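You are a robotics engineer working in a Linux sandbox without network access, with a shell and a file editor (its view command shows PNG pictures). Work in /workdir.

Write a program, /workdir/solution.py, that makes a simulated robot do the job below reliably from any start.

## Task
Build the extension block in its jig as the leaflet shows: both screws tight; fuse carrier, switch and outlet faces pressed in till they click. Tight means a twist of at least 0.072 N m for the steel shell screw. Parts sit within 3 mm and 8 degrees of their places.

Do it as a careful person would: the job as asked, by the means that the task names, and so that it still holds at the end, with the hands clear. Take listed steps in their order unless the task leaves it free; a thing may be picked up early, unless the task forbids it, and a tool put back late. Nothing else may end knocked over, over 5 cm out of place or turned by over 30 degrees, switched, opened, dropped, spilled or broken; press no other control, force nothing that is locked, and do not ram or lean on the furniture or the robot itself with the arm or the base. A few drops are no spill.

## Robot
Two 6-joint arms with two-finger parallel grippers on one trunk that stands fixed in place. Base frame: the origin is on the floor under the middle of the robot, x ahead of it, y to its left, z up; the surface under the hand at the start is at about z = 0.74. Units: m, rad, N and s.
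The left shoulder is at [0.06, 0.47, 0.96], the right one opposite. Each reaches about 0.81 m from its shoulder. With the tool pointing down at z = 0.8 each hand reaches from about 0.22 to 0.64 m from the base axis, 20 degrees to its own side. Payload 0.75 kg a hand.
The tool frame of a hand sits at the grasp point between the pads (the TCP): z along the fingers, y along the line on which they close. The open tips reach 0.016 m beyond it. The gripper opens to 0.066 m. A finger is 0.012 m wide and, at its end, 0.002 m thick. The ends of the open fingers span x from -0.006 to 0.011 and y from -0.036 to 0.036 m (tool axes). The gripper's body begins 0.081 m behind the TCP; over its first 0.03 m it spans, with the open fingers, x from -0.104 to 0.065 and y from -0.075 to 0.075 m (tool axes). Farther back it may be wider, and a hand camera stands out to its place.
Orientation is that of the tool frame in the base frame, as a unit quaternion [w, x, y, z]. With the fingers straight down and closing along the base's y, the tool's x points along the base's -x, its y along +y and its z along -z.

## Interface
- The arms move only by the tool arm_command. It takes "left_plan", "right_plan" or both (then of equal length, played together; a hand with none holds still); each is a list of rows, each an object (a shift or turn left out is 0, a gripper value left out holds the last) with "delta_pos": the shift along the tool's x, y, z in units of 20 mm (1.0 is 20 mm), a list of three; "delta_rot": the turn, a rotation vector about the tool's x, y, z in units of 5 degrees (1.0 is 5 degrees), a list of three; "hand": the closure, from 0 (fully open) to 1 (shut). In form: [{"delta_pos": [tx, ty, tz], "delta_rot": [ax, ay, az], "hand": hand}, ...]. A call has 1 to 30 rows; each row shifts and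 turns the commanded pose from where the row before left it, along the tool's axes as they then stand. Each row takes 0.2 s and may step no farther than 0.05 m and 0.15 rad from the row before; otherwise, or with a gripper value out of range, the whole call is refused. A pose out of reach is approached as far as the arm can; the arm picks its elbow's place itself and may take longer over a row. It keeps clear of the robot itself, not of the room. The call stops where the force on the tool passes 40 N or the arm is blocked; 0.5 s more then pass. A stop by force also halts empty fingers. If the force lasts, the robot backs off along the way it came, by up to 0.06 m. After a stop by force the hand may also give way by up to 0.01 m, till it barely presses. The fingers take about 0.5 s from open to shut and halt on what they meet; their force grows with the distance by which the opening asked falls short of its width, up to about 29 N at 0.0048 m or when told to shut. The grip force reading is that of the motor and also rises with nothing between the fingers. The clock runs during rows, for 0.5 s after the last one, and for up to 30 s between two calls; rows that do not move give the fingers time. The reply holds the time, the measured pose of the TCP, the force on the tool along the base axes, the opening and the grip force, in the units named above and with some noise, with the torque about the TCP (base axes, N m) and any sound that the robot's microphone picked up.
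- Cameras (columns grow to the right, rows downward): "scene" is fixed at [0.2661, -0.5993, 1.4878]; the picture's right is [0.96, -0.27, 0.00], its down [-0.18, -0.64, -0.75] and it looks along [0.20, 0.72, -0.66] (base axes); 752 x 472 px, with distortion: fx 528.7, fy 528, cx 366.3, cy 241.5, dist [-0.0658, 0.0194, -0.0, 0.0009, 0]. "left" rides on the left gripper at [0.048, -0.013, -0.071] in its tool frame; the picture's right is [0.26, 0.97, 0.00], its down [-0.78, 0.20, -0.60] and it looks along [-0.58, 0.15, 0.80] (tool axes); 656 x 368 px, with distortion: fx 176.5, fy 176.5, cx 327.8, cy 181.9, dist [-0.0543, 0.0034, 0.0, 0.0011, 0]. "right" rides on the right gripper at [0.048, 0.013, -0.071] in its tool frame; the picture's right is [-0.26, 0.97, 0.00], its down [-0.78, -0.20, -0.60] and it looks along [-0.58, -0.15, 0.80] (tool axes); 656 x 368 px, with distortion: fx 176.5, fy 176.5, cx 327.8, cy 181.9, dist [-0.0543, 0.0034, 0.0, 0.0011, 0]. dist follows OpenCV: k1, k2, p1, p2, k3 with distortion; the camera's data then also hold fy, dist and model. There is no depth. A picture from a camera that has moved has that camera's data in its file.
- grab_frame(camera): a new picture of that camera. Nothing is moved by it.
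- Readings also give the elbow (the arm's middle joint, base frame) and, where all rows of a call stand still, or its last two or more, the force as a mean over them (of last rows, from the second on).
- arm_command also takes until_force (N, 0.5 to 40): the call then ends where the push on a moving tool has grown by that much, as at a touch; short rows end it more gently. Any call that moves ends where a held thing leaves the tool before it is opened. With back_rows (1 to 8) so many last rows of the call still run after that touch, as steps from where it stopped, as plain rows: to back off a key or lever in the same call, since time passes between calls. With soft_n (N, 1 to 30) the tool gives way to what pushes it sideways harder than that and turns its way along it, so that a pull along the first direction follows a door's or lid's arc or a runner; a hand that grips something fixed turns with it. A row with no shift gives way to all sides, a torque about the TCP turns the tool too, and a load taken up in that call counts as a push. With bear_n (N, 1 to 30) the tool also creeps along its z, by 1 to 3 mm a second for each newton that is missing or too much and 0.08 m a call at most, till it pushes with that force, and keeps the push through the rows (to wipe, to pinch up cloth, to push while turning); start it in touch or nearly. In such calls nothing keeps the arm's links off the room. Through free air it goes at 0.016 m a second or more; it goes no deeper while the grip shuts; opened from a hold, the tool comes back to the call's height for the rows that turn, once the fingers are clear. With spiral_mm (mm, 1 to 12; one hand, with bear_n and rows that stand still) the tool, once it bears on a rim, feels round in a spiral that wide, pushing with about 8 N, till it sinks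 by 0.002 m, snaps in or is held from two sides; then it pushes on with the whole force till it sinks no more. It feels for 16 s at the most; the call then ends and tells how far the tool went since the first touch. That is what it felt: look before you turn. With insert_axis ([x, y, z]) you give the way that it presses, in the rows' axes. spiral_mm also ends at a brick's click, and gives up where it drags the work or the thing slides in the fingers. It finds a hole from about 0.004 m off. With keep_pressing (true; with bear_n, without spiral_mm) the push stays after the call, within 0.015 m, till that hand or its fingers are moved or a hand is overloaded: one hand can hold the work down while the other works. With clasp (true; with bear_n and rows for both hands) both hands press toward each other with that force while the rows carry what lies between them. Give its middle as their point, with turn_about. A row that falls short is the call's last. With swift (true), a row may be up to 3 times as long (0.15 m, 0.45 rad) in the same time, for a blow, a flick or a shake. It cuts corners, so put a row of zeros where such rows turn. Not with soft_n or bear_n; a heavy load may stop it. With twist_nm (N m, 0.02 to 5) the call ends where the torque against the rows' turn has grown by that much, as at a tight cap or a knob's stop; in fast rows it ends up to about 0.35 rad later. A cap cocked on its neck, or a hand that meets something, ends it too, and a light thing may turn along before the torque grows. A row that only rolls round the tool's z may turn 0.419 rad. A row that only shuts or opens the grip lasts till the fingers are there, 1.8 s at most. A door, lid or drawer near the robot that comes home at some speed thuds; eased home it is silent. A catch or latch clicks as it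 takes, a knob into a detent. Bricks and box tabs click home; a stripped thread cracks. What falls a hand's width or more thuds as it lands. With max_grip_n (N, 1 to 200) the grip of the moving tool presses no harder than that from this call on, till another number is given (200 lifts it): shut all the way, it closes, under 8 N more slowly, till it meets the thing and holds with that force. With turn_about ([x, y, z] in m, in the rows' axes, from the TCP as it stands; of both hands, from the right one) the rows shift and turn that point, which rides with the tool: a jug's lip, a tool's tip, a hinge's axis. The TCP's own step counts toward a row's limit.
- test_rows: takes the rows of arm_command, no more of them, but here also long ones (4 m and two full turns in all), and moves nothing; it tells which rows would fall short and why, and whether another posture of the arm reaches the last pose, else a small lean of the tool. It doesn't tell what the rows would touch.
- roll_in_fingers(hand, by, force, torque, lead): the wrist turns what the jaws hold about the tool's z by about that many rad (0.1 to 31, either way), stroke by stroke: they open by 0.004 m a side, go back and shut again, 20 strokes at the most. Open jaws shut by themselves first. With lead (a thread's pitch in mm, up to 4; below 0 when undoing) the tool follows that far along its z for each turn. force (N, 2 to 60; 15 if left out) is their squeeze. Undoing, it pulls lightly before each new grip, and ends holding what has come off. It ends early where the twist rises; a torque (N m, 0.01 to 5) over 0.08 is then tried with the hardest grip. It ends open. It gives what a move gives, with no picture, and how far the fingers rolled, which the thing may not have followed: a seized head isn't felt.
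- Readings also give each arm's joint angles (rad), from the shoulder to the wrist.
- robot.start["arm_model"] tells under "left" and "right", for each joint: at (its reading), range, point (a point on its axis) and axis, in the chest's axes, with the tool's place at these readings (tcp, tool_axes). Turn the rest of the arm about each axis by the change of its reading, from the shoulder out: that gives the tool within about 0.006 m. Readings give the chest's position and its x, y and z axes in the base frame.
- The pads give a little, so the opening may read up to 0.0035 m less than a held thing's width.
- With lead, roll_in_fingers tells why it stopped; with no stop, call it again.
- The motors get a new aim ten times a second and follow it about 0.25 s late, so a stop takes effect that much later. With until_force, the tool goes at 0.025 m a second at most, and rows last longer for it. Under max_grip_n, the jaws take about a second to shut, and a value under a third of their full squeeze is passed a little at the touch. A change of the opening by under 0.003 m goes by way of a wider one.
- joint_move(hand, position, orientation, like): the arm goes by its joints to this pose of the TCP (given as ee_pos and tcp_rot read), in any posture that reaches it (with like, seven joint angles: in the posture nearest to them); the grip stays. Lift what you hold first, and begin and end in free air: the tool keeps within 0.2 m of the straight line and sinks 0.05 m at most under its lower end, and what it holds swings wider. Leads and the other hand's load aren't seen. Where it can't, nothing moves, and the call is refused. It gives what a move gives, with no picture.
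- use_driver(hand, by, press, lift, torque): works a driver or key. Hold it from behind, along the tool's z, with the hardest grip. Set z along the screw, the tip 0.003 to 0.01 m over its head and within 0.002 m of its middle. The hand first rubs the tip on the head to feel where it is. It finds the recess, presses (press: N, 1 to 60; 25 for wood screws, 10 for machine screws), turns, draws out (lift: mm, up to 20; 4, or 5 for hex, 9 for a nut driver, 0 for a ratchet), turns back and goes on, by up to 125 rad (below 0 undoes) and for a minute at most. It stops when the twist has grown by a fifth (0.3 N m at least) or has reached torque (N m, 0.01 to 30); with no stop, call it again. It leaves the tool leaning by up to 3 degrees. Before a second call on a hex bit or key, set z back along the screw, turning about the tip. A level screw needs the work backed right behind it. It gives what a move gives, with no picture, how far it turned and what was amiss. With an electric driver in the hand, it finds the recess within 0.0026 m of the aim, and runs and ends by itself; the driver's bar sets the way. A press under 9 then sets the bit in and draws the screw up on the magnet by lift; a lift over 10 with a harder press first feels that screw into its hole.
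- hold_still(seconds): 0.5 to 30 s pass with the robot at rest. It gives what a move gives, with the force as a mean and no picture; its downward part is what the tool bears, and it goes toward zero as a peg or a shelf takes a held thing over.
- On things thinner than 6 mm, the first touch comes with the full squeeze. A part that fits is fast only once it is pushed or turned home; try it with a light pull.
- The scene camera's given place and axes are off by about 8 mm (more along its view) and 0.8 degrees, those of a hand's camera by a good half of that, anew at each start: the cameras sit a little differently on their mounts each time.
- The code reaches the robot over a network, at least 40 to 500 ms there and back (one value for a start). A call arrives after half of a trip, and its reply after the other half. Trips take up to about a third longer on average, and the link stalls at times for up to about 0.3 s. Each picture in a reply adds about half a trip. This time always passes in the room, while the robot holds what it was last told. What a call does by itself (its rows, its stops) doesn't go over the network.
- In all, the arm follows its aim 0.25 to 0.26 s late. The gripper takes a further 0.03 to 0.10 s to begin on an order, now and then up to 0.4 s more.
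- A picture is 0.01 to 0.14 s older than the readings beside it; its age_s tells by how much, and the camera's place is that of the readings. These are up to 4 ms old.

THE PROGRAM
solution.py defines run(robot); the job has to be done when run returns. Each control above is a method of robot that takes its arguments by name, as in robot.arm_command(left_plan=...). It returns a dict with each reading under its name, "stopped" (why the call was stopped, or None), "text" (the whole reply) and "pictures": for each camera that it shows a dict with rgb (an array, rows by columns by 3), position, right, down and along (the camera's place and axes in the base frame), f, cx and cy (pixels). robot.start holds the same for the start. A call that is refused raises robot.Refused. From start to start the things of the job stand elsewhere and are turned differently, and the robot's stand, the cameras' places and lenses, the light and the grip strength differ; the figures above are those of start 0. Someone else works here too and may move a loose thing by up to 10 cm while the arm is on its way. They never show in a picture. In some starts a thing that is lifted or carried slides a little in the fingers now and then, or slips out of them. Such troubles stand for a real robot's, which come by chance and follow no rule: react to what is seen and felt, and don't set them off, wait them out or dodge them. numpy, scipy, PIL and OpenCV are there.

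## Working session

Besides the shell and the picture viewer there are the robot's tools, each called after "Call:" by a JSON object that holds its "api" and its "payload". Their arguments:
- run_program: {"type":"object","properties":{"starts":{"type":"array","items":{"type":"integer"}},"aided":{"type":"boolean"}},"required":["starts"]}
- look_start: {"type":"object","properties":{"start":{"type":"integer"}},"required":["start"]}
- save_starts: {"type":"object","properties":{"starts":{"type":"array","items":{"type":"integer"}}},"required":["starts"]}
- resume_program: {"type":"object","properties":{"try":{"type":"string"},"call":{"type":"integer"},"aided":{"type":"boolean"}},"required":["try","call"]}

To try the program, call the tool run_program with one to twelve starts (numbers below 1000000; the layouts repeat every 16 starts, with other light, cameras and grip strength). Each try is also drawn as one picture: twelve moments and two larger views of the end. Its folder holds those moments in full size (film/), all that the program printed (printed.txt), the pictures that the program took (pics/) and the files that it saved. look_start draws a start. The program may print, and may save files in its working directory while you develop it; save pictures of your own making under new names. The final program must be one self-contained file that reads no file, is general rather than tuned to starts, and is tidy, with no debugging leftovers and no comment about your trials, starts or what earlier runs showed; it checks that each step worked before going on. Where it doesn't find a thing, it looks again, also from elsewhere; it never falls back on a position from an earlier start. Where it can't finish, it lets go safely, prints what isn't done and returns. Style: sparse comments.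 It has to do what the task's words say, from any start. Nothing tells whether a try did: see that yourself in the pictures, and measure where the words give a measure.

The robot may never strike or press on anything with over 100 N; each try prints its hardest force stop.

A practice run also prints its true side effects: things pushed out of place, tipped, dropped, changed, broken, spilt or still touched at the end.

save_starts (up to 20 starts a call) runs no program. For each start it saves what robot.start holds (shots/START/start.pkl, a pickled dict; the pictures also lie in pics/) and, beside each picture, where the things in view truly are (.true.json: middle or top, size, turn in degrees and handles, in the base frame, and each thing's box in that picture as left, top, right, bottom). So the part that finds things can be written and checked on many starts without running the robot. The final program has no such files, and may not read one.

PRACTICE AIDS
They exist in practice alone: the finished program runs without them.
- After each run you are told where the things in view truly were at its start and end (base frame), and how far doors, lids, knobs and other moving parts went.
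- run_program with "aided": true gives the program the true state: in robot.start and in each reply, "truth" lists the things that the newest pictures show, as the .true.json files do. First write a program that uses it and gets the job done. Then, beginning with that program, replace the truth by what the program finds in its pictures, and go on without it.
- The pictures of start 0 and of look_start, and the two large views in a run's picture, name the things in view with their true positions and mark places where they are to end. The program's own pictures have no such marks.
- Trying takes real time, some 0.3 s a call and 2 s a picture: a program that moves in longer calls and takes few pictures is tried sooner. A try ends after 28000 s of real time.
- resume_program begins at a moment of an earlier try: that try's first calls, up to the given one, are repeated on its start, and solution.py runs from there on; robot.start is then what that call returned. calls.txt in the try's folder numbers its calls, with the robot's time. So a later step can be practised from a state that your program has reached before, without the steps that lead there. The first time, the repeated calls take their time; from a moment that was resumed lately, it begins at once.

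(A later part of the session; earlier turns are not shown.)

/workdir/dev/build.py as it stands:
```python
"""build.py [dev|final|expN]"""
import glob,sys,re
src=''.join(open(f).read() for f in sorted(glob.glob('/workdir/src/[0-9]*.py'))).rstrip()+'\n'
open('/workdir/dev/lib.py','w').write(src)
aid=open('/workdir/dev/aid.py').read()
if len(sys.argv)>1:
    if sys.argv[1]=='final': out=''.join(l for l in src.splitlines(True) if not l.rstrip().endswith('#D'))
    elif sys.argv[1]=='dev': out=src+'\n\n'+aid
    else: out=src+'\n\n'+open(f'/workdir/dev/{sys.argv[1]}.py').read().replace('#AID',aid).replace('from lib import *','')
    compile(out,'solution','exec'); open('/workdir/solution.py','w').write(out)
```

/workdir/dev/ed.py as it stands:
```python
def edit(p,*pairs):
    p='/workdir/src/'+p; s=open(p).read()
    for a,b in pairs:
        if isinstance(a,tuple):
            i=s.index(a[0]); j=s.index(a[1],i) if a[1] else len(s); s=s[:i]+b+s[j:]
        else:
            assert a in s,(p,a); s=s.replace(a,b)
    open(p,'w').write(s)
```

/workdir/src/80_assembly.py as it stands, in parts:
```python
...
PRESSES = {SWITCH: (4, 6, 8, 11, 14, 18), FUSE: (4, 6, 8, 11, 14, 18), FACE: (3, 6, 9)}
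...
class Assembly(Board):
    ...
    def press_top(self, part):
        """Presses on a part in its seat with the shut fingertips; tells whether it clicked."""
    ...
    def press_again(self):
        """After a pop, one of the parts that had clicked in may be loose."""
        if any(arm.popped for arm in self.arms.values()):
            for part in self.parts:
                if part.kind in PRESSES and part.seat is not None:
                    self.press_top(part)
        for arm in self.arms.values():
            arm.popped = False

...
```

```bash
cd /workdir; cat src/40_arm.py src/60_handling.py
```

```text
# ---------------------------------------------------------------- one arm

class Trouble(Exception):
    """A step did not work out; the caller retries."""


class Lost(Trouble):
    """The part is not where it was thought to be."""


OPEN, PAD_GIVE = .066, .0012
STIFFNESS = np.array([65, 200, 200, 40, 200, 13])
PARKED = {side: pose(downward(np.pi), [.27, sign * .47, 1.09]) for side, sign in (('left', 1), ('right', -1))}


def quaternion_pose(position, q):
    w, v = q[0], np.array(q[1:], float)
    return pose(rot(unit(v) * 2 * np.arctan2(norm(v), w)), position)


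def camera_pose(picture):
    u, _, vt = np.linalg.svd(np.array([picture['right'], picture['down'], picture['along']]).T)
    return pose(u @ vt, picture['position'])


def between(A, B, step, turn=.08):
    """Poses on the straight way from A to B, without A."""
    way = gap(A, B)
    n = int(max(1, np.ceil(norm(way[:3]) / step), np.ceil(norm(way[3:]) / turn)))
    return [nudged(A, way * k / n) for k in range(1, n + 1)]


class Arm:
    """Poses are true ones: the readings plus the joint offsets that the calibration finds."""

    def __init__(self, robot, side):
        self.robot, self.side, self.clicked, self.popped = robot, side, False, False
        self.offset = self.usual_offset = np.zeros(6)
        self.read(robot.start)
        self.aim, self.goal = self.read_pose, self.q
        self.heading = self.slack = self.lag = np.zeros(6)
        self.opening, self.part, self.widths = OPEN, None, (0, 0)
        self.picture = robot.start['pictures'][side]
        self.given_mount = inv(self.read_pose) @ camera_pose(self.picture)
        self.mount = self.seen_mount = self.given_mount
        self.masks, self.mat_colour = {}, None

    def read(self, reply):
        self.reply = reply
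        self.read_pose = quaternion_pose(reply[self.side + '_ee_pos'], reply[self.side + '_tcp_rot'])
        self.width = reply[self.side + '_gripper_width']
        self.listen(reply)

    def listen(self, reply):
        for sound in re.findall(r'snap|pop', ' '.join(re.findall(r'heard: .*', reply.get('text', '')))):
            self.clicked = sound == 'snap'
            self.popped |= sound == 'pop'

    @property
    def q(self):
        return inverse(self.side, self.read_pose) + self.offset

    @property
    def T(self):
        return forward(self.side, self.q)

    def correct(self, offset):
        self.goal, self.offset = self.goal - self.offset + offset, offset

    def holds(self, tolerance=.0025):
        return self.widths[0] - tolerance < self.width + PAD_GIVE < self.widths[1] + tolerance

    def shut(self, least, most=0, rows=5):
        """Shuts the fingers on something that should be of this width, or of a width in this range."""
        self.stay(rows, opening=0)
        self.widths = least, max(least, most)
        self.opening = self.widths[1]

    def holds_at(self, T):
        """Takes note of where the newest picture shows the held part."""
        self.part.T, self.part.grip = T, inv(T) @ self.view().tool

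    def points(self):
        load = [apply(inv(self.part.grip), self.part.kind.skin)] if self.part else []
        return np.vstack([hand_points(self.opening), *load])

    def friction(self, q):
        """How far each joint's command has to lead it."""
        reach = np.hypot(*(chain(self.side, q)[2] - SHOULDER[self.side])[:2])
        band = .003 + .02 * reach
        return np.array([0, .005 - band, -.0065, 0, 0, 0]) + self.heading * [.0046, band, .0065, .0035, .003, .006]

    def send(self, aims, hand=None, **options):
        """Plays commanded poses; returns why the arm stopped early, if it did."""
        steps = []
        for T in aims:
            steps += between(steps[-1] if steps else self.aim, T, .047, .43 if options.get('swift') else .145)
        for first in range(0, len(steps), 30):
            rows = []
            for T in steps[first:first + 30]:
                move, self.aim = inv(self.aim) @ T, T
                rows.append({'delta_pos': (move[:3, 3] / .02).tolist(), 'delta_rot': (rotvec(move) / (5 * DEG)).tolist()})
                if hand is not None:
                    rows[-1]['hand'] = float(hand)
            self.read(self.robot.arm_command(**{self.side + '_plan': rows}, **options))
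            if self.reply['stopped']:
                self.aim, self.goal = self.read_pose, self.q
                return self.reply['stopped']
            if 'out of reach' in self.reply['text']:
                self.aim, self.goal = self.command(self.q), self.q
                return 'out of reach'

    def command(self, q, push=(0, 0, 0)):
        """The pose to ask for: each joint is led by its friction and by the force to be exerted."""
        lead = jacobian(self.side, q, forward(self.side, q)[:3, 3])[:3].T @ push / STIFFNESS
        return forward(self.side, q - self.offset + self.friction(q) + self.lag + lead)

    def play(self, path, opening=None, force=(0, 0, 0), **options):
        aims = []
        for q in path:
            self.slack = np.clip(self.slack + (q - self.goal) / 5e-4, -1, 1)
            self.heading, self.goal = np.where(np.abs(self.slack) == 1, self.slack, self.heading), q
            aims.append(self.command(q, force))
        if opening is not None:
            self.opening = opening
        return self.send(aims, None if opening is None else 1 - opening / OPEN, **options)

    def move(self, *poses, step=.012, fine=False, **options):
        return self.play(self.line(*poses, step=step, fine=fine), **options)

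    def stay(self, rows, **options):
        return self.play([self.goal] * rows, **options)

    def settle(self):
        """Goes on from where the arm is; the waist rests in the middle of its friction."""
        self.goal = self.q
        self.heading, self.slack = self.heading * [0, 1, 1, 1, 1, 1], self.slack * [0, 1, 1, 1, 1, 1]

    def relax(self):
        """Goes on from where the arm is, with all joints in the middle of their friction, where none creeps."""
        self.goal = self.q
        self.heading = self.slack = np.zeros(6)

    def reset(self):
        """The commanded pose drifts and cannot be read; after a move by the joints it is the measured one."""
        self.relax()
        self.lag = np.zeros(6)
        T = self.read_pose
        with contextlib.suppress(self.robot.Refused):
            self.read(self.robot.joint_move(hand=self.side, position=T[:3, 3].tolist(),
                                            orientation=np.roll(Rotation.from_matrix(T[:3, :3]).as_quat(), 1).tolist(),
                                            like=list(self.reply[self.side + '_joint angles'])))
            self.aim, self.goal = self.read_pose, self.q

    def trim(self):
        """Learns from how far the free arm has missed its goal."""
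        self.lag = np.clip(self.lag + (self.goal - self.q) * [0, .8, .6, .6, .6, .6], -.02, .02)
        self.settle()

    def feel_down(self, most):
        """Sinks in small steps until the hand no longer follows; tells whether it met something."""
        heights = [self.T[2, 3]]
        for _ in range(round(most / .002) + 3):
            self.move(shifted(forward(self.side, self.goal), -.002 * Z), fine=True)
            heights.append(self.T[2, 3])
            if len(heights) > 3 and heights[-3] - heights[-1] < .0011:
                note('   felt', (np.diff(heights) * 1e3).round(1))  #D
                return True

    def without_waist(self, T):
        """T swung about the fingertips into the arm's present plane, since the waist only moves in jerks."""
        tips, wrist, waist = apply(T, .022 * Z), apply(T, -HAND * Z), self.goal[0]
        for _ in range(2):
            swing = level(waist + np.pi / 2) @ (wrist - SHOULDER[self.side]) / (wrist - tips)[2]
            T = nudged(T, np.r_[0, 0, 0, level(waist) * swing], tips)
            wrist = apply(T, -HAND * Z)
        return T

    def line(self, *poses, step=.012, fine=False, start=None):
        ends = [forward(self.side, self.goal) if start is None else start]
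        ends += [self.without_waist(T) if fine else T for T in poses]
        return [inverse(self.side, T) for a, b in zip(ends, ends[1:]) for T in between(a, b, step)]

    def sweep(self, q0, q1, step=.012):
        """The straight way in joint space, without its start."""
        probes = [forward(self.side, q) for q in np.linspace(q0, q1, 5)]
        steps = np.array([gap(a, b) for a, b in zip(probes, probes[1:])])
        n = int(np.ceil(4 * max(norm(steps[:, :3]).max(), norm(steps[:, 3:]).max() * .15, 1e-6) / step))
        return np.linspace(q0, q1, n + 1)[1:]

    def raised(self, q, height):
        T = forward(self.side, q)
        T[2, 3] = max(T[2, 3], height)
        inward = unit((SHOULDER[self.side] - T[:3, 3]) * [1, 1, 0])
        for pull in np.arange(0, .2, .01):
            if inverse(self.side, shifted(T, inward * pull))[2] > .6:
                break
        return np.clip(inverse(self.side, shifted(T, inward * pull)), LOWEST, HIGHEST)

    def route(self, goal, obstacles, margin):
        """Joint positions between which the straight ways to the goal are free, or None."""
        points, start = self.points(), self.goal
        ends = [(obstacles.arm_clearance(self.side, q, points), forward(self.side, q)[:3, 3]) for q in (start, goal)]

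        def free(q):
            tip = forward(self.side, q)[:3, 3]
            need = min(margin, *(clearance - .002 + .1 * norm(tip - end) for clearance, end in ends))
            return obstacles.arm_clearance(self.side, q, points) > need

        def clear(*way):
            return all(free(q) for a, b in zip(way, way[1:]) for path in [self.sweep(a, b)]
                       for k in (2, 0, 1, 3) for q in path[k::4])

        low = max(end[2] for _, end in ends)
        for via in [[]] + [[self.raised(start, z), self.raised(goal, z)] for z in (low + .025, .88, .94, 1.02) if z > low]:
            if clear(start, *via, goal):
                return [start, *via, goal]
        trees = [[start]], [[goal]]
        for k in range(500):
            own, other = trees[k % 2], trees[1 - k % 2]
            way = own[RANDOM.integers(len(own))]
            step = (RANDOM.normal(size=6) + [0, 0, 1, 0, 0, 0]) * [.04, .04, .04, .2, .2, .4] * RANDOM.uniform(.2, 1.3)
            q = inverse(self.side, nudged(forward(self.side, way[-1]), step))
            if allowed(q) and norm(q - way[-1]) < 1.5 and clear(way[-1], q):
                own.append(way + [q])
                rest = min(other, key=lambda end: norm(end[-1] - q) - 5 * forward(self.side, end[-1])[2, 3])
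                if clear(q, rest[-1]):
                    way = (own[-1] + rest[::-1])[::1 - 2 * (k % 2)]
                    for i in range(len(way) - 2, 0, -1):
                        if clear(way[i - 1], way[i + 1]):
                            del way[i]
                    return way

    def paced(self, way, obstacles):
        """One joint position for each row; slow where there is little room."""
        points, rows = self.points(), []
        for a, b in zip(way, way[1:]):
            path = np.vstack([a, self.sweep(a, b)])
            poses = [forward(self.side, q) for q in path]
            steps = np.array([gap(P, Q) for P, Q in zip(poses, poses[1:])])
            speed = np.clip([.7 * obstacles.arm_clearance(self.side, q, points) for q in path[1:]], .012, .036)
            time = np.r_[0, np.cumsum(np.maximum(norm(steps[:, :3]), norm(steps[:, 3:]) * .27) / speed + 1e-6)]
            ticks = np.linspace(0, time[-1], int(time[-1]) + 2)[1:]
            rows += [a + (b - a) * share for share in np.interp(ticks, time, np.linspace(0, 1, len(time)))] + [b]
        return rows

    def look(self):
        reply = self.robot.grab_frame(camera=self.side)
        self.picture = reply['pictures'][self.side]
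        self.listen(reply)
        return self.view()

    def view(self):
        view = View(self.picture, np.eye(4))
        view.arm, view.width = self, self.width
        view.read_q = inverse(self.side, camera_pose(self.picture) @ inv(self.given_mount))
        self.locate(view)
        key = round(self.width / MM)
        if key not in self.masks:
            self.masks[key] = hand_mask(view, self.seen_mount, key * MM)
        view.range = self.masks[key]
        return view

    def locate(self, view):
        view.tool = forward(self.side, view.read_q + self.offset)
        view.T = view.tool @ self.mount

    def find_camera(self, pictures):
        self.seen_mount, score = find_mount([View(p, self.given_mount) for p in pictures], self.width)
        self.mount, self.masks = self.seen_mount, {}
        return score


# ---------------------------------------------------------------- picking up and setting down

SHELL_BLOCKS = (walls(0, 214, 50, 3, 0, RIM) + [box(0, 0, 214, 50, 0, 7)] + [box(x, 0, 10, 10, 0, 27) for x in SCREW_X]
                + [box(a * 94, b * 23.3, 8, 2.4, 0, 20) for a in (-1, 1) for b in (-1, 1)])
WORKING_X = .415
TRAIL = .07  # the share of the board's way by which loose parts slip back on it
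HANDLES = {'right': [((187, -33), 28)], 'left': [((-245, 0), 16), ((-245, 40), 16), ((-165, 0), 16)]}


class Handling(Finder):
    def obstacles(self, without=None, sunk=0):
        if not self.parts:
            return super().obstacles()
        return Obstacles(self.furniture(sunk) + [around(self.jig, solid, 'shell') for solid in SHELL_BLOCKS]
                         + [part.block() for part in self.parts if part is not without and part.grip is None])

    def working_pose(self):
        return self.home @ at(y=min(WORKING_X - self.home[0, 3], 0) / MM)

    def handle_zone(self, side):
        point, width = HANDLES[side][0]
        return around(self.jig, box(*point, 20, width + 36, 0, 30))

    def lid_zone(self):
        return around(self.jig, box(*FREE_MIDDLE, 232, 64, 0, 30))

    def rides(self, part):
        local = inv(self.jig) @ part.T
        return (apply(local, part.kind.shape.corners)[:, 2].min() > -.003
                and inside_board(apply(local, part.kind.middle)) > (.025 if part.kind is UPPER else 0))

    def crowding(self, arm, T, width, obstacles, gaps=(.012, .007)):
        """The cost of having the fingers around a thing at this tool pose, and the opening for it."""
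        near, best = obstacles.near(T[:3, 3], .17), (np.inf, OPEN)
        shut = near.arm_clearance(arm.side, inverse(arm.side, T), hand_points(width))
        for k, opening in enumerate(np.minimum(width + np.array(gaps), OPEN)):
            if shut > .001 and best[0] > .4 * k:
                clearances = near.distances(apply(T, hand_points(opening))).min(1)
                above = near.distances(apply(shifted(T, .015 * Z), hand_points(opening))).min()
                room, body = min(shut, clearances.min(), above), clearances[-len(HAND_POINTS):].min()
                cost = .4 * k + (max(.005 - room, 0) / .0025) ** 2 + (max(.015 - body, 0) / .008) ** 2
                best = min(best, (cost if room > .001 else np.inf, opening))
< truncated lines 316-321 >
...36, -24, -12, 12, 24, 36]) * DEG):
            if abs(up @ grip.T[:3, 1]) < .15 and up @ grip.T[:3, 2] < -.5:
                T = nudged(grip.T, np.r_[0, 0, 0, up * skew], part.kind.middle)
                span = max(np.ptp(part.kind.shape.corners @ T[:3, 1]).round(3), grip.width)
                grips += [Record(T=T, width=grip.width, span=span, cost=grip.cost + 2 * abs(skew))] * int(span < OPEN - .008)
        return grips

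    def plan(self, part, goals, grips, seating=False):
        """The best arm and grip to take the part to one of the goals, each a cost and a pose in the jig's frame."""
        kind, best = part.kind, Record(cost=np.inf, part=part)
        if not (goals and grips):
            return best
        here, there = self.obstacles(part, 3), self.obstacles(part, 0 if seating else 3)
        extra, places = np.array([cost for cost, _ in goals]), self.jig @ np.array([T for _, T in goals])
        places[:, 2, 3] += (kind.catch + .003) * (seating and kind in (SCREW, FACE))
        if part.grip is None:
            tools = part.T @ np.array([grip.T for grip in grips])
            options = [(cost + grip.cost, arm, grip) for arm in self.arms.values()
                       for cost, grip in zip(awkwardness(arm.side, tools), grips) if cost < np.inf]
        else:
            options = [(0, arm, Record(T=part.grip, width=arm.widths[0], span=arm.opening))
                       for arm in self.arms.values() if arm.part is part]
        checks = 0
        for cost, arm, grip in sorted(options, key=lambda option: option[0]):
            if cost + extra.min() > best.cost - .05 or checks > 2500:
                break
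            puts = extra + awkwardness(arm.side, places @ grip.T) * (1 + seating)
            if cost + puts.min() >= best.cost - .05:
                continue
            crowded, opening = self.crowding(arm, part.T @ grip.T, grip.span, here) if part.grip is None else (0, OPEN)
            for k in np.argsort(puts)[:12]:
                checks += 1
                total = cost + crowded + puts[k]
                if total >= best.cost - .05:
                    break
                total += self.crowding(arm, places[k] @ grip.T, grip.span, there, (.007,))[0] * (1 + seating)
                if total < best.cost:
                    best = Record(cost=total, part=part, arm=arm, G=grip.T, width=grip.width, span=grip.span,
                                  opening=opening, pick_cost=cost + crowded, goal=goals[k][1])
        return best

    def plan_seating(self, part, seat):
        """A screw's foot is only in view with the camera's side level or a little lowered."""
        grips = [copy.copy(grip) for grip in part.kind.grips if grip.seating]
        for grip in grips:
            grip.cost += 2.5 * max(grip.T[2, 0], 0) * (part.kind is SCREW)
        return self.plan(part, [(0, seat @ twin) for twin in part.kind.twins], grips, True)

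    def plan_rest(self, part, seats):
        """To a free place that is handy for one of the seats, upright or a quarter turn nearer to it.

        Failing that, the part makes a detour: it is only moved, as it lies and however it can be gripped.
        """
        kind = part.kind
        tips = [np.eye(3)] if part.T[2, 2] > -.5 else [R for R in flat_poses(kind) if abs(R[2, 2]) < .5]
        plan = self.plan(part, self.rest_goals(part, seats, tips), kind.grips)
        plan.detour, extra = False, 5 + 2 * part.detours
        if plan.cost > extra + 2 and part.grip is None:
            obstacles = self.obstacles(part, 3)
            goals = [(cost + extra + self.uprighting_cost(kind, self.jig @ T, obstacles), T)
                     for cost, T in self.rest_goals(part, seats, [part.T[:3, :3]])]
            other = self.plan(part, goals, kind.grips + self.askew_grips(part))
            other.detour = True
            return min(plan, other, key=lambda plan: plan.cost)
        return plan

    def uprighting_cost(self, kind, T, obstacles):
        """How much worse than at best a part in this pose could be gripped to stand it up."""
        grips = [grip for grip in kind.grips if grip.T[2, 2] < -.68 and (T @ grip.T)[2, 2] < -.62]
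        options = [(cost + grip.cost, arm, grip) for arm in self.arms.values() if grips
                   for cost, grip in zip(awkwardness(arm.side, T @ np.array([grip.T for grip in grips])), grips)]
        return min([4] + [cost + self.crowding(arm, T @ grip.T, grip.width, obstacles)[0] - 1.2 * (T[2, 2] < .5)
                          for cost, arm, grip in sorted(options, key=lambda option: option[0])[:2] if cost < 4])

    def rest_goals(self, part, seats, tips):
        kind, cell, low = part.kind, .005, np.array([-.48, -.3, 0])
        grid = low + cell * np.moveaxis(np.indices((192, 80, 1)), 0, -1)[:, :, 0]
        inside = inside_board(grid)
        grid[..., 2] = -BOARD_THICKNESS * MM * (inside < 0)
        things = Obstacles([b for b in self.obstacles(part).blocks if b.name not in ('bench', 'board')]
                           + [self.handle_zone(side) for side in HANDLES]
                           + [self.lid_zone() for other in self.others(part) if other.kind is UPPER and not self.rides(other)])
        room = np.array([things.distances(apply(self.jig, row + .005 * Z)).min(1) for row in grid])
        bench = np.minimum(np.abs(grid[..., 0]) - BOARD[2] / 2 * MM - .008,
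                           apply(inv(self.home) @ self.jig, grid)[..., 1] - BENCH_FRONT * MM)
        bench = np.minimum(bench, .3 - np.abs(grid[..., 0]))
        room = np.minimum(room, np.where(inside > 0, inside + .012 * (kind is UPPER), bench))
        spots, work = grid[::3, ::3].reshape(-1, 3), self.working_pose()
        room = np.minimum(room, np.roll(room, -round(TRAIL * norm(gap(self.jig, work)[:3]) / cell), 1))
        later = np.where(spots[:, 2:] < 0, apply(self.jig, spots), apply(work, spots))
        handy = [norm((later - shoulder)[:, :2]) for shoulder in SHOULDER.values()
                 if min(norm(((work @ seat)[:3, 3] - shoulder)[:2]) for seat in seats) < .61]
        fixed = 25 * np.clip(np.min(handy, 0) - .55, 0, .2) + 1. * (spots[:, 2] < 0) + 1.5 * norm(spots - [0, -.11, 0])
        goals, wanted = [], .03 if kind is SCREW else .022
        for tip, yaw in itertools.product(tips, np.arange(0, 360, 30) * DEG):
            R = rot(Z * yaw) @ tip
            skin = (kind.skin - kind.middle) @ R.T
            index = np.clip((spots[:, None, :2] + skin[:, :2] - low[:2]) / cell + .5, 0, np.array(room.shape) - 1).astype(int)
            free = room[index[..., 0], index[..., 1]].min(1)
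            costs = fixed + (np.maximum(wanted - free, 0) / .012) ** 2 + .2 * abs(np.sin(yaw)) + 99 * (free < .008)
            foot = -(kind.shape.corners - kind.middle) @ R[2]
            goals += [(costs[k], pose(R, spots[k] + Z * foot.max() - R @ kind.middle)) for k in np.argsort(costs)[:120:2]
                      if costs[k] < 99]
        return goals

    def take_bearings(self, arm, exact=False):
        arm.reset()
        arm.stay(1)
        return self.look(arm, exact)

    def lower(self, arm, T, **options):
        """Comes down on a tool pose from above, correcting on the way."""
        arm.move(shifted(T, .019 * Z), step=.009, **options)
        for height in .013, .006, 0:
            arm.trim()
            arm.move(shifted(T, height * Z), step=.0024, fine=True)
            note('   lower', (gap(shifted(T, height * Z), arm.T)[:3] * 1e3).round(1))  #D

    def rise(self, arm, height):
        arm.settle()
        T = arm.T
        path = arm.line(shifted(T, .012 * Z), step=.004, fine=True)
        return arm.play(path + list(arm.sweep(path[-1], arm.raised(path[-1], T[2, 3] + height))))

    def refit(self, part, view):
        kind, T = part.kind, part.T
        views = self.screened(kind, [view], self.others(part), part.centre)
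        flat, shifts = np.abs(T[2, :3]).max() > .995, lattice((11, 11, 0), 1)
        fits = []
        for turn in (0, -10, 10)[:1 if kind is UPPER or kind is SCREW and flat else 3]:
            start = nudged(T, np.r_[0, 0, 0, 0, 0, turn * DEG], part.centre)
            match = edge_match(kind.shape, start, views, shifts, 1.2) - (norm(shifts) / .04) ** 2
            for shift in [shifts[match.argmax()]] + [0 * Z] * (turn == 0):
                fits.append(self.weigh(kind, shifted(start, shift), flat, views, (2, 2, .4, .3, .3, 5) if flat else (2, 2, 1, 3, 3, 4)))
        found = best_of(fits)
        note('  refit', kind.name, found.worth, found.score, found.colour, (gap(T, found.T) * 1e3).round(1), DEV.robot.err(kind, found.T))  #D
        picture(view, [(kind.shape, found.T)], 'refit')  #D
        if found.worth < kind.sure - .3:
            raise Lost(f'the {kind.name} is not where it was')
        part.place(found.T)

    def see_held(self, arm, view, floor=None):
        """Fits the held part, which can slide and swing between the pads; floor is its height, if known.

        A long part that stands on something is level, and a picture cannot tell a strip's height.
        """
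        part, axes, fits = arm.part, view.tool[:3, :3], []
        kind, T = part.kind, view.tool @ inv(part.grip)
        shape, pad = Hidden(kind.shape, [(self.shell(), self.jig)]), apply(view.tool, np.array([PAD_X, 0, 11]) * MM)
        tall = not floor and kind is not STRIP
        steps = lattice((4, 0, 4), 1) - [0, 0, .002] if tall else lattice((5, 0, 0), .5)
        shifts = steps[:, :1] * unit(np.cross(axes[:, 1], Z)) + steps * Z
        swings = np.arange(-6, 7) * min(3 * DEG, .004 / kind.size)
        for swing in [np.cross(T[:3, 2], Z) @ axes[:, 1]] if floor and kind.long else swings:
            U = nudged(T, np.r_[0, 0, 0, axes[:, 1] * swing], pad)
            U = shifted(U, Z * (floor - apply(U, kind.shape.corners)[:, 2].min())) if floor else U
            costs = (norm(steps) / .02) ** 2 + (swing / .27) ** 2
            k = np.argmax(edge_match(shape, U, [view], shifts, .8) - costs)
            found = fit([shape], shifted(U, shifts[k]), [view], (.6, .3, .6 if tall else .15, .3, .8, .4), (2, 1.5), axes,
                        kind.middle)
            found.worth = found.score + agreement(kind, found.T, [view])[0] - costs[k]
            fits.append(found)
        found = best_of(fits)  #D
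        note('  held', kind.name, found.worth, (gap(inv(view.tool) @ T, inv(view.tool) @ found.T) * [1e3, 1e3, 1e3, 57, 57, 57]).round(1), DEV.robot.err(kind, found.T))  #D
        picture(view, [(kind.shape, found.T)], 'held')  #D
        return best_of(fits)

    def check_hold(self, arm):
        if not arm.holds():
            raise Lost(f'the {arm.part.kind.name} is not held as it should be')

    def pick(self, plan):
        part = plan.part
        if plan.cost == np.inf:
            part.misses.append(part.centre)
            raise Lost(f'no way to grip the {part.kind.name}')
        arm = plan.arm
        note('pick', part.kind.name, arm.side, 'cost', plan.cost, plan.pick_cost, 'tilt', np.arccos(-(part.T @ plan.G)[2, 2]) / DEG, 'q', inverse(arm.side, part.T @ plan.G))  #D
        for _ in range(3):
            T, planned = part.T @ plan.G, part.centre
            self.go(arm, arm.raised(inverse(arm.side, T @ at(z=-28)), T[2, 3] + .035), max(plan.opening, .04), .015)
            self.refit(part, self.take_bearings(arm))
            if norm(part.centre - planned) < .005:
                break
        T = part.T @ plan.G
        cost, opening = self.crowding(arm, T, plan.span, self.obstacles(part, 3))
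        if cost + awkwardness(arm.side, T) > plan.pick_cost + 1 + .7 * part.replans:
            part.replans += 1
            raise Trouble(f'the planned grip does not suit the {part.kind.name}')
        self.lower(arm, T, opening=opening)
        if norm(gap(T, arm.T)[:3]) > .0012:
            arm.trim()
            arm.move(T, step=.001, fine=True)
        note('  at', (gap(T, arm.T) * 1e3).round(1))  #D
        if norm(gap(T, arm.T)[:3]) > .005:
            raise Lost(f'the fingers did not get around the {part.kind.name}')
        arm.settle()
        arm.shut(plan.width, plan.span)
        slip = gap(np.eye(4), inv(T) @ arm.T) * [1, 0, 1, 0, 1, 0]
        part.grip, arm.part = plan.G @ nudged(np.eye(4), slip), part
        note('  width', arm.width * 1e3, (gap(T, arm.T) * 1e3).round(1))  #D
        if not arm.holds():
            part.misses.append(part.centre)
        self.check_hold(arm)
        self.rise(arm, .03)
        self.check_hold(arm)

    def let_go(self, arm, by=.009):
        part, arm.part = arm.part, None
        part.T, part.grip = arm.T @ inv(part.grip), None
        arm.relax()
        arm.stay(1)
        arm.stay(4, opening=min(max(arm.widths[0], arm.width) + by, OPEN))

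    def carry(self, arm, goal, height):
        """Takes the held part to a height over a pose in the jig's frame."""
        part = arm.part
        T = shifted(self.jig @ goal @ part.grip, Z * height)
        self.go(arm, arm.raised(inverse(arm.side, T), T[2, 3] + .018), margin=.012)
        arm.reset()
        arm.move(T, step=.005)
        self.check_hold(arm)
        view = self.look(arm, True)
        if part.kind.long:
            arm.holds_at(self.see_held(arm, view).T)

    def set_down(self, plan):
        part, arm = plan.part, plan.arm
        self.carry(arm, plan.goal, .026)
        T = self.jig @ plan.goal
        self.lower(arm, shifted(T @ part.grip, .003 * Z))
        arm.feel_down(.008)
        note('set down', part.kind.name, plan.goal[:3, 3] * 1e3, (gap(T @ part.grip, arm.T) * 1e3).round(1), DEV.robot.true(part.kind, T)['tilt'])  #D
        self.let_go(arm, .012)
        part.place(shifted(T, gap(T, part.T)[:3] * [1, 1, 0]))
        self.rise(arm, .04)
        note('  ', DEV.robot.err(part.kind, part.T))  #D

    def free_hands(self):
        """Sets down what a hand holds and takes the hands up; tells whether a part's place is unknown after that."""
        unknown = False
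        for arm in self.arms.values():
            if arm.part and arm.holds():
                self.rise(arm, .03)
                plan = self.plan_rest(arm.part, arm.part.kind.seats)
                if plan.cost < np.inf:
                    with contextlib.suppress(Trouble):
                        self.set_down(plan)
            if arm.part:
                unknown = True
                if arm.width > .002:
                    arm.feel_down(arm.T[2, 3] - self.jig[2, 3] + .01)
                self.let_go(arm, .012)
            if arm.T[2, 3] < self.jig[2, 3] + .06:
                self.rise(arm, .04)
        return unknown

    def recover(self, part, trouble):
        note('TROUBLE', trouble)  #D
        if (self.free_hands() or isinstance(trouble, Lost)) and part:
            with contextlib.suppress(Trouble):
                self.find(part)

    def shift(self, plan):
        self.pick(plan)
        self.set_down(plan)
        plan.part.detours += plan.detour
        if plan.span > plan.width:
            self.find(plan.part)
```

```bash
cd /workdir/dev; PYTHONPATH=. python3 - <<'E'
from ed import edit
edit('80_assembly.py',("""                if part.kind in PRESSES and part.seat is not None:
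                    self.press_top(part)
""","""                if part.kind in PRESSES and part.seat is not None:
                    with contextlib.suppress(Trouble):
                        self.press_top(part)
"""))
E
python3 build.py dev
```

```text
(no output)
```

Call:
{"api": "run_program", "payload": {"starts": [17,20,22,23,24,28,29,31], "aided": true}}

```text
start 17: the program ran to its end; ended at 2141 s after 1146 calls; force stops 0; side effects: none; picture: runs/021_start17/film.png
truly, at the start (base frame, m): grey cord sleeve middle [0.612, -0.182, 0.762], turned 162.0 degrees; upper block shell middle [0.443, 0.045, 0.759], turned -90.0 degrees; brass contact strip middle [0.59, 0.25, 0.761], turned -90.0 degrees; brass contact strip middle [0.55, 0.25, 0.761], turned -90.0 degrees; blue fuse carrier middle [0.599, -0.036, 0.767], turned -165.0 degrees; black mains switch middle [0.61, -0.082, 0.768], turned -90.0 degrees; steel shell screw middle [0.342, -0.099, 0.75], turned -161.0 degrees; steel shell screw middle [0.507, -0.24, 0.75], turned 178.0 degrees; pink outlet face middle [0.475, 0.329, 0.748], turned -81.0 degrees; pink outlet face middle [0.313, -0.041, 0.746], turned -153.0 degrees; pink outlet face middle [0.313, 0.07, 0.746], turned -30.0 degrees; red switch rocker middle [0.445, -0.63, 0.757], turned -90.0 degrees; brass frame screw middle [0.42, -0.553, 0.764], turned -90.0 degrees; brass frame screw middle [0.42, -0.517, 0.764], turned -90.0 degrees; pink cover plate middle [0.545, -0.695, 0.759], turned -90.0 degrees; wall unit case middle [0.525, -0.535, 0.767], turned -90.0 degrees
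truly, at the end (base frame, m): upper block shell middle [0.55, 0.044, 0.775], turned -91.0 degrees; blue fuse carrier middle [0.55, 0.017, 0.77], turned -90.0 degrees; black mains switch middle [0.55, -0.011, 0.771], turned -91.0 degrees; steel shell screw middle [0.578, 0.159, 0.755], turned -136.0 degrees; steel shell screw middle [0.234, -0.086, 0.743], turned -168.0 degrees; pink outlet face middle [0.551, 0.082, 0.782], turned -90.0 degrees; pink outlet face middle [0.551, 0.116, 0.782], turned 89.0 degrees; pink outlet face middle [0.55, 0.048, 0.782], turned -91.0 degrees; black panda ear middle [0.424, 0.485, 0.763], turned -90.0 degrees; brass frame screw middle [0.42, -0.517, 0.764], turned -90.0 degrees; black panda ear middle [0.424, 0.545, 0.763], turned -90.0 degrees; brass frame screw middle [0.42, -0.553, 0.764], turned -90.0 degrees; grey dimmer module middle [0.45, -0.43, 0.77], turned -90.0 degrees; cream switch module middle [0.45, -0.375, 0.768], turned -90.0 degrees; pink panda nose middle [0.478, 0.46, 0.761], turned -90.0 degrees; panda eye middle [0.478, 0.515, 0.761], turned -90.0 degrees

start 20: the program ran to its end; ended at 1939 s after 1069 calls; force stops 0; side effects: none; picture: runs/021_start20/film.png
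truly, at the start (base frame, m): grey cord sleeve middle [0.383, -0.122, 0.762], turned 133.0 degrees; upper block shell middle [0.443, -0.005, 0.759], turned -90.0 degrees; brass contact strip middle [0.59, 0.2, 0.761], turned -90.0 degrees; brass contact strip middle [0.55, 0.2, 0.761], turned -90.0 degrees; blue fuse carrier middle [0.58, -0.289, 0.755], turned 131.0 degrees; black mains switch middle [0.619, -0.136, 0.768], turned 172.0 degrees; steel shell screw middle [0.396, -0.037, 0.762], turned 75.0 degrees; steel shell screw middle [0.474, -0.196, 0.762], turned -90.0 degrees; pink outlet face middle [0.683, 0.25, 0.746], turned -178.0 degrees; pink outlet face middle [0.361, 0.087, 0.746], turned -2.0 degrees; pink outlet face middle [0.393, 0.156, 0.758], turned -135.0 degrees; cross screwdriver middle [0.444, -0.242, 0.858], turned 92.0 degrees; extension block work board middle [0.505, -0.005, 0.775], turned -90.0 degrees; lower block shell middle [0.55, -0.005, 0.765], turned -90.0 degrees; cross screwdriver middle [0.574, -0.339, 0.858], turned 92.0 degrees; white socket module middle [0.45, -0.37, 0.765], turned -90.0 degrees
truly, at the end (base frame, m): upper block shell middle [0.549, -0.004, 0.775], turned -91.0 degrees; blue fuse carrier middle [0.549, -0.033, 0.77], turned -91.0 degrees; black mains switch middle [0.548, -0.061, 0.771], turned 89.0 degrees; steel shell screw middle [0.548, -0.084, 0.776], turned 111.0 degrees; steel shell screw middle [0.551, 0.095, 0.776], turned 138.0 degrees; pink outlet face middle [0.549, 0.0, 0.782], turned 89.0 degrees; pink outlet face middle [0.55, 0.068, 0.782], turned 89.0 degrees; pink outlet face middle [0.55, 0.034, 0.782], turned -91.0 degrees; cross screwdriver middle [0.44, -0.239, 0.858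], turned 94.0 degrees; black panda ear middle [0.424, 0.495, 0.763], turned -90.0 degrees; black panda ear middle [0.424, 0.435, 0.763], turned -90.0 degrees; brass frame screw middle [0.42, -0.567, 0.764], turned -90.0 degrees; grey dimmer module middle [0.45, -0.48, 0.77], turned -90.0 degrees; cream switch module middle [0.45, -0.425, 0.768], turned -90.0 degrees; brass frame screw middle [0.42, -0.603, 0.764], turned -90.0 degrees; white socket module middle [0.45, -0.37, 0.765], turned -90.0 degrees

start 22: the program ran to its end; ended at 637 s after 325 calls; force stops 0; side effects: none; picture: runs/021_start22/film.png
truly, at the start (base frame, m): grey cord sleeve middle [0.54, -0.239, 0.75], turned 162.0 degrees; upper block shell middle [0.388, 0.082, 0.759], turned -9.0 degrees; brass contact strip middle [0.59, 0.25, 0.761], turned -90.0 degrees; brass contact strip middle [0.55, 0.25, 0.761], turned -90.0 degrees; blue fuse carrier middle [0.536, -0.189, 0.767], turned 106.0 degrees; black mains switch middle [0.34, -0.218, 0.753], turned -72.0 degrees; steel shell screw middle [0.491, -0.129, 0.762], turned -172.0 degrees; steel shell screw middle [0.359, 0.165, 0.75], turned 105.0 degrees; pink outlet face middle [0.499, 0.322, 0.753], turned -163.0 degrees; pink outlet face middle [0.397, 0.296, 0.758], turned 26.0 degrees; pink outlet face middle [0.341, -0.005, 0.746], turned 21.0 degrees; cross screwdriver middle [0.444, -0.192, 0.858], turned 92.0 degrees; panda eye middle [0.478, 0.405, 0.761], turned -90.0 degrees; white socket module middle [0.45, -0.32, 0.765], turned -90.0 degrees; extension block work board middle [0.505, 0.045, 0.775], turned -90.0 degrees; cross screwdriver middle [0.574, -0.289, 0.858], turned 92.0 degrees
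truly, at the end (base frame, m): grey cord sleeve middle [0.578, -0.165, 0.762], turned -30.0 degrees; upper block shell middle [0.444, 0.047, 0.759], turned -90.0 degrees; brass contact strip middle [0.589, 0.25, 0.761], turned -90.0 degrees; brass contact strip middle [0.549, 0.25, 0.761], turned -90.0 degrees; blue fuse carrier middle [0.536, -0.189, 0.767], turned 106.0 degrees; black mains switch middle [0.492, -0.088, 0.768], turned 90.0 degrees; steel shell screw middle [0.581, -0.105, 0.762], turned -64.0 degrees; steel shell screw middle [0.501, 0.198, 0.762], turned 17.0 degrees; pink outlet face middle [0.458, 0.255, 0.758], turned -90.0 degrees; pink outlet face middle [0.396, 0.296, 0.758], turned 26.0 degrees; pink outlet face middle [0.445, 0.193, 0.758], turned -89.0 degrees; black panda ear middle [0.424, 0.545, 0.763], turned -90.0 degrees; grey dimmer module middle [0.45, -0.43, 0.77], turned -90.0 degrees; pink panda nose middle [0.478, 0.46, 0.761], turned -90.0 degrees; cream switch module middle [0.45, -0.375, 0.768], turned -90.0 degrees; panda eye middle [0.478, 0.515, 0.761], turned -90.0 degrees
Stopped: the board does not slide. Not done: fit contact strip, fit contact strip, fit switch, fit fuse carrier, fit cord sleeve, fit upper shell, fit screw, fit screw, tighten screw, tighten screw, fit outlet face, fit outlet face, fit outlet face

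start 23: the program ran to its end; ended at 2044 s after 968 calls; force stops 0; side effects: none; picture: runs/021_start23/film.png
truly, at the start (base frame, m): grey cord sleeve middle [0.616, -0.078, 0.762], turned -133.0 degrees; upper block shell middle [0.396, -0.011, 0.759], turned -124.0 degrees; brass contact strip middle [0.59, 0.2, 0.761], turned -90.0 degrees; brass contact strip middle [0.55, 0.2, 0.761], turned -90.0 degrees; blue fuse carrier middle [0.484, -0.251, 0.767], turned -168.0 degrees; black mains switch middle [0.413, -0.149, 0.768], turned -116.0 degrees; steel shell screw middle [0.354, -0.221, 0.75], turned 153.0 degrees; steel shell screw middle [0.474, -0.167, 0.762], turned -99.0 degrees; pink outlet face middle [0.469, 0.232, 0.758], turned 57.0 degrees; pink outlet face middle [0.636, 0.272, 0.752], turned -74.0 degrees; pink outlet face middle [0.618, 0.089, 0.758], turned -119.0 degrees; cross screwdriver middle [0.444, -0.242, 0.858], turned 92.0 degrees; extension block work board middle [0.505, -0.005, 0.775], turned -90.0 degrees; cross screwdriver middle [0.574, -0.339, 0.858], turned 92.0 degrees; lower block shell middle [0.55, -0.005, 0.765], turned -90.0 degrees; white socket module middle [0.45, -0.37, 0.765], turned -90.0 degrees
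truly, at the end (base frame, m): upper block shell middle [0.551, -0.006, 0.775], turned -91.0 degrees; blue fuse carrier middle [0.55, -0.035, 0.77], turned 88.0 degrees; black mains switch middle [0.55, -0.063, 0.771], turned -91.0 degrees; steel shell screw middle [0.549, -0.086, 0.776], turned -1.0 degrees; steel shell screw middle [0.552, 0.093, 0.776], turned 137.0 degrees; pink outlet face middle [0.551, -0.002, 0.782], turned -91.0 degrees; pink outlet face middle [0.552, 0.066, 0.782], turned -91.0 degrees; pink outlet face middle [0.552, 0.032, 0.782], turned -91.0 degrees; cross screwdriver middle [0.441, -0.242, 0.858], turned 45.0 degrees; black panda ear middle [0.424, 0.495, 0.763], turned -90.0 degrees; black panda ear middle [0.424, 0.435, 0.763], turned -90.0 degrees; brass frame screw middle [0.42, -0.567, 0.764], turned -90.0 degrees; grey dimmer module middle [0.45, -0.48, 0.77], turned -90.0 degrees; cream switch module middle [0.45, -0.425, 0.768], turned -90.0 degrees; brass frame screw middle [0.42, -0.603, 0.764], turned -90.0 degrees; white socket module middle [0.45, -0.37, 0.765], turned -90.0 degrees

start 24: the program ran to its end; ended at 2052 s after 1030 calls; force stops 0; side effects: none; picture: runs/021_start24/film.png
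truly, at the start (base frame, m): grey cord sleeve middle [0.476, -0.071, 0.762], turned -55.0 degrees; upper block shell middle [0.395, 0.044, 0.759], turned 18.0 degrees; brass contact strip middle [0.59, 0.25, 0.761], turned -90.0 degrees; brass contact strip middle [0.55, 0.25, 0.761], turned -90.0 degrees; blue fuse carrier middle [0.467, 0.153, 0.767], turned -77.0 degrees; black mains switch middle [0.348, -0.119, 0.75], turned 102.0 degrees; steel shell screw middle [0.554, -0.221, 0.761], turned -87.0 degrees; steel shell screw middle [0.593, -0.205, 0.762], turned 37.0 degrees; pink outlet face middle [0.429, 0.236, 0.758], turned 15.0 degrees; pink outlet face middle [0.314, 0.27, 0.746], turned 115.0 degrees; pink outlet face middle [0.69, 0.303, 0.746], turned -59.0 degrees; cross screwdriver middle [0.444, -0.192, 0.858], turned 92.0 degrees; panda eye middle [0.478, 0.405, 0.761], turned -90.0 degrees; extension block work board middle [0.505, 0.045, 0.775], turned -90.0 degrees; lower block shell middle [0.55, 0.045, 0.765], turned -90.0 degrees; pink panda nose middle [0.478, 0.46, 0.761], turned -90.0 degrees
truly, at the end (base frame, m): upper block shell middle [0.551, 0.046, 0.775], turned -91.0 degrees; blue fuse carrier middle [0.55, 0.018, 0.77], turned 89.0 degrees; black mains switch middle [0.55, -0.01, 0.771], turned 89.0 degrees; steel shell screw middle [0.55, -0.033, 0.776], turned 19.0 degrees; steel shell screw middle [0.552, 0.146, 0.776], turned -29.0 degrees; pink outlet face middle [0.551, 0.084, 0.782], turned -91.0 degrees; pink outlet face middle [0.551, 0.118, 0.782], turned -91.0 degrees; pink outlet face middle [0.551, 0.05, 0.782], turned -90.0 degrees; black panda ear middle [0.424, 0.485, 0.763], turned -90.0 degrees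; brass frame screw middle [0.42, -0.517, 0.764], turned -90.0 degrees; black panda ear middle [0.424, 0.545, 0.763], turned -90.0 degrees; brass frame screw middle [0.42, -0.553, 0.764], turned -90.0 degrees; grey dimmer module middle [0.45, -0.43, 0.77], turned -90.0 degrees; cream switch module middle [0.45, -0.375, 0.768], turned -90.0 degrees; pink panda nose middle [0.478, 0.46, 0.761], turned -90.0 degrees; panda eye middle [0.478, 0.515, 0.761], turned -90.0 degrees

start 28: the program ran to its end; ended at 2386 s after 1168 calls; force stops 0; side effects: none; picture: runs/021_start28/film.png
truly, at the start (base frame, m): grey cord sleeve middle [0.62, -0.1, 0.762], turned 3.0 degrees; upper block shell middle [0.4, 0.045, 0.759], turned 134.0 degrees; brass contact strip middle [0.59, 0.25, 0.761], turned -90.0 degrees; brass contact strip middle [0.55, 0.25, 0.761], turned -90.0 degrees; blue fuse carrier middle [0.347, -0.131, 0.755], turned 149.0 degrees; black mains switch middle [0.54, -0.241, 0.75], turned -10.0 degrees; steel shell screw middle [0.604, -0.225, 0.75], turned 1.0 degrees; steel shell screw middle [0.603, -0.199, 0.762], turned 174.0 degrees; pink outlet face middle [0.453, 0.325, 0.751], turned 89.0 degrees; pink outlet face middle [0.351, 0.19, 0.746], turned -71.0 degrees; pink outlet face middle [0.375, 0.266, 0.755], turned -75.0 degrees; red switch rocker middle [0.445, -0.63, 0.757], turned -90.0 degrees; brass frame screw middle [0.42, -0.553, 0.764], turned -90.0 degrees; brass frame screw middle [0.42, -0.517, 0.764], turned -90.0 degrees; pink cover plate middle [0.545, -0.695, 0.759], turned -90.0 degrees; wall unit case middle [0.525, -0.535, 0.767], turned -90.0 degrees
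truly, at the end (base frame, m): grey cord sleeve middle [0.547, -0.061, 0.765], turned -92.0 degrees; upper block shell middle [0.549, 0.045, 0.775], turned -91.0 degrees; blue fuse carrier middle [0.549, 0.017, 0.77], turned 90.0 degrees; black mains switch middle [0.548, -0.011, 0.771], turned -91.0 degrees; steel shell screw middle [0.551, 0.145, 0.776], turned -23.0 degrees; steel shell screw middle [0.548, -0.034, 0.776], turned 171.0 degrees; pink outlet face middle [0.55, 0.117, 0.782], turned 89.0 degrees; pink outlet face middle [0.55, 0.083, 0.782], turned 89.0 degrees; pink outlet face middle [0.549, 0.049, 0.782], turned 89.0 degrees; brass frame screw middle [0.42, -0.517, 0.764], turned -90.0 degrees; black panda ear middle [0.424, 0.485, 0.763], turned -90.0 degrees; brass frame screw middle [0.42, -0.553, 0.764], turned -90.0 degrees; black panda ear middle [0.424, 0.545, 0.763], turned -90.0 degrees; grey dimmer module middle [0.45, -0.43, 0.77], turned -90.0 degrees; cream switch module middle [0.45, -0.375, 0.768], turned -90.0 degrees; pink panda nose middle [0.478, 0.46, 0.761], turned -90.0 degrees

start 29: the program ran to its end; ended at 2174 s after 999 calls; force stops 0; side effects: none; picture: runs/021_start29/film.png
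truly, at the start (base frame, m): grey cord sleeve middle [0.507, -0.177, 0.762], turned 93.0 degrees; upper block shell middle [0.443, 0.045, 0.759], turned -90.0 degrees; brass contact strip middle [0.59, 0.25, 0.761], turned -90.0 degrees; brass contact strip middle [0.55, 0.25, 0.761], turned -90.0 degrees; blue fuse carrier middle [0.363, -0.185, 0.746], turned 94.0 degrees; black mains switch middle [0.589, -0.215, 0.768], turned -109.0 degrees; steel shell screw middle [0.343, -0.077, 0.75], turned 87.0 degrees; pink outlet face middle [0.614, 0.103, 0.758], turned 11.0 degrees; pink outlet face middle [0.365, 0.128, 0.752], turned 96.0 degrees; pink outlet face middle [0.293, 0.236, 0.746], turned 0.0 degrees; cross screwdriver middle [0.444, -0.192, 0.858], turned 92.0 degrees; cross screwdriver middle [0.574, -0.289, 0.858], turned 92.0 degrees; white socket module middle [0.45, -0.32, 0.765], turned -90.0 degrees; extension block work board middle [0.505, 0.045, 0.775], turned -90.0 degrees; cream switch module middle [0.45, -0.375, 0.768], turned -90.0 degrees; lower block shell middle [0.55, 0.045, 0.765], turned -90.0 degrees
truly, at the end (base frame, m): grey cord sleeve middle [0.549, -0.061, 0.765], turned -91.0 degrees; upper block shell middle [0.55, 0.045, 0.775], turned -91.0 degrees; blue fuse carrier middle [0.55, 0.017, 0.77], turned 90.0 degrees; black mains switch middle [0.549, -0.011, 0.771], turned -91.0 degrees; steel shell screw middle [0.552, 0.171, 0.759], turned -144.0 degrees; steel shell screw middle [0.562, 0.143, 0.785], turned 13.0 degrees; pink outlet face middle [0.55, 0.117, 0.782], turned 89.0 degrees; pink outlet face middle [0.55, 0.083, 0.782], turned -91.0 degrees; pink outlet face middle [0.55, 0.049, 0.782], turned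 -91.0 degrees; black panda ear middle [0.424, 0.485, 0.763], turned -90.0 degrees; brass frame screw middle [0.42, -0.517, 0.764], turned -90.0 degrees; black panda ear middle [0.424, 0.545, 0.763], turned -90.0 degrees; brass frame screw middle [0.42, -0.553, 0.764], turned -90.0 degrees; grey dimmer module middle [0.45, -0.43, 0.77], turned -90.0 degrees; pink panda nose middle [0.478, 0.46, 0.761], turned -90.0 degrees; cream switch module middle [0.45, -0.375, 0.768], turned -90.0 degrees

start 31: the program ran to its end; ended at 2037 s after 1038 calls; force stops 0; side effects: none; picture: runs/021_start31/film.png
truly, at the start (base frame, m): grey cord sleeve middle [0.535, -0.216, 0.762], turned -155.0 degrees; upper block shell middle [0.389, 0.214, 0.759], turned -107.0 degrees; brass contact strip middle [0.59, 0.25, 0.761], turned -90.0 degrees; brass contact strip middle [0.55, 0.25, 0.761], turned -90.0 degrees; blue fuse carrier middle [0.444, 0.074, 0.767], turned 98.0 degrees; black mains switch middle [0.402, -0.116, 0.768], turned -178.0 degrees; pink outlet face middle [0.499, 0.328, 0.746], turned -90.0 degrees; pink outlet face middle [0.288, 0.068, 0.746], turned 70.0 degrees; pink outlet face middle [0.327, -0.097, 0.746], turned 79.0 degrees; cross screwdriver middle [0.444, -0.192, 0.858], turned 92.0 degrees; cross screwdriver middle [0.574, -0.289, 0.858], turned 92.0 degrees; white socket module middle [0.45, -0.32, 0.765], turned -90.0 degrees; extension block work board middle [0.505, 0.045, 0.775], turned -90.0 degrees; lower block shell middle [0.55, 0.045, 0.765], turned -90.0 degrees; cream switch module middle [0.45, -0.375, 0.768], turned -90.0 degrees; grey dimmer module middle [0.45, -0.43, 0.77], turned -90.0 degrees
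truly, at the end (base frame, m): upper block shell middle [0.549, 0.047, 0.775], turned -91.0 degrees; blue fuse carrier middle [0.549, 0.019, 0.77], turned 89.0 degrees; black mains switch middle [0.548, -0.009, 0.771], turned -91.0 degrees; steel shell screw middle [0.548, -0.032, 0.776], turned -122.0 degrees; steel shell screw middle [0.551, 0.147, 0.776], turned 4.0 degrees; pink outlet face middle [0.549, 0.051, 0.782], turned -91.0 degrees; pink outlet face middle [0.551, 0.119, 0.782], turned 89.0 degrees; pink outlet face middle [0.55, 0.085, 0.782], turned -91.0 degrees; brass frame screw middle [0.42, -0.517, 0.764], turned -90.0 degrees; black panda ear middle [0.424, 0.485, 0.763], turned -90.0 degrees; brass frame screw middle [0.42, -0.553, 0.764], turned -90.0 degrees; black panda ear middle [0.424, 0.545, 0.763], turned -90.0 degrees; grey dimmer module middle [0.45, -0.43, 0.77], turned -90.0 degrees; cream switch module middle [0.45, -0.375, 0.768], turned -90.0 degrees; pink panda nose middle [0.478, 0.46, 0.761], turned -90.0 degrees; panda eye middle [0.478, 0.515, 0.761], turned -90.0 degrees
```

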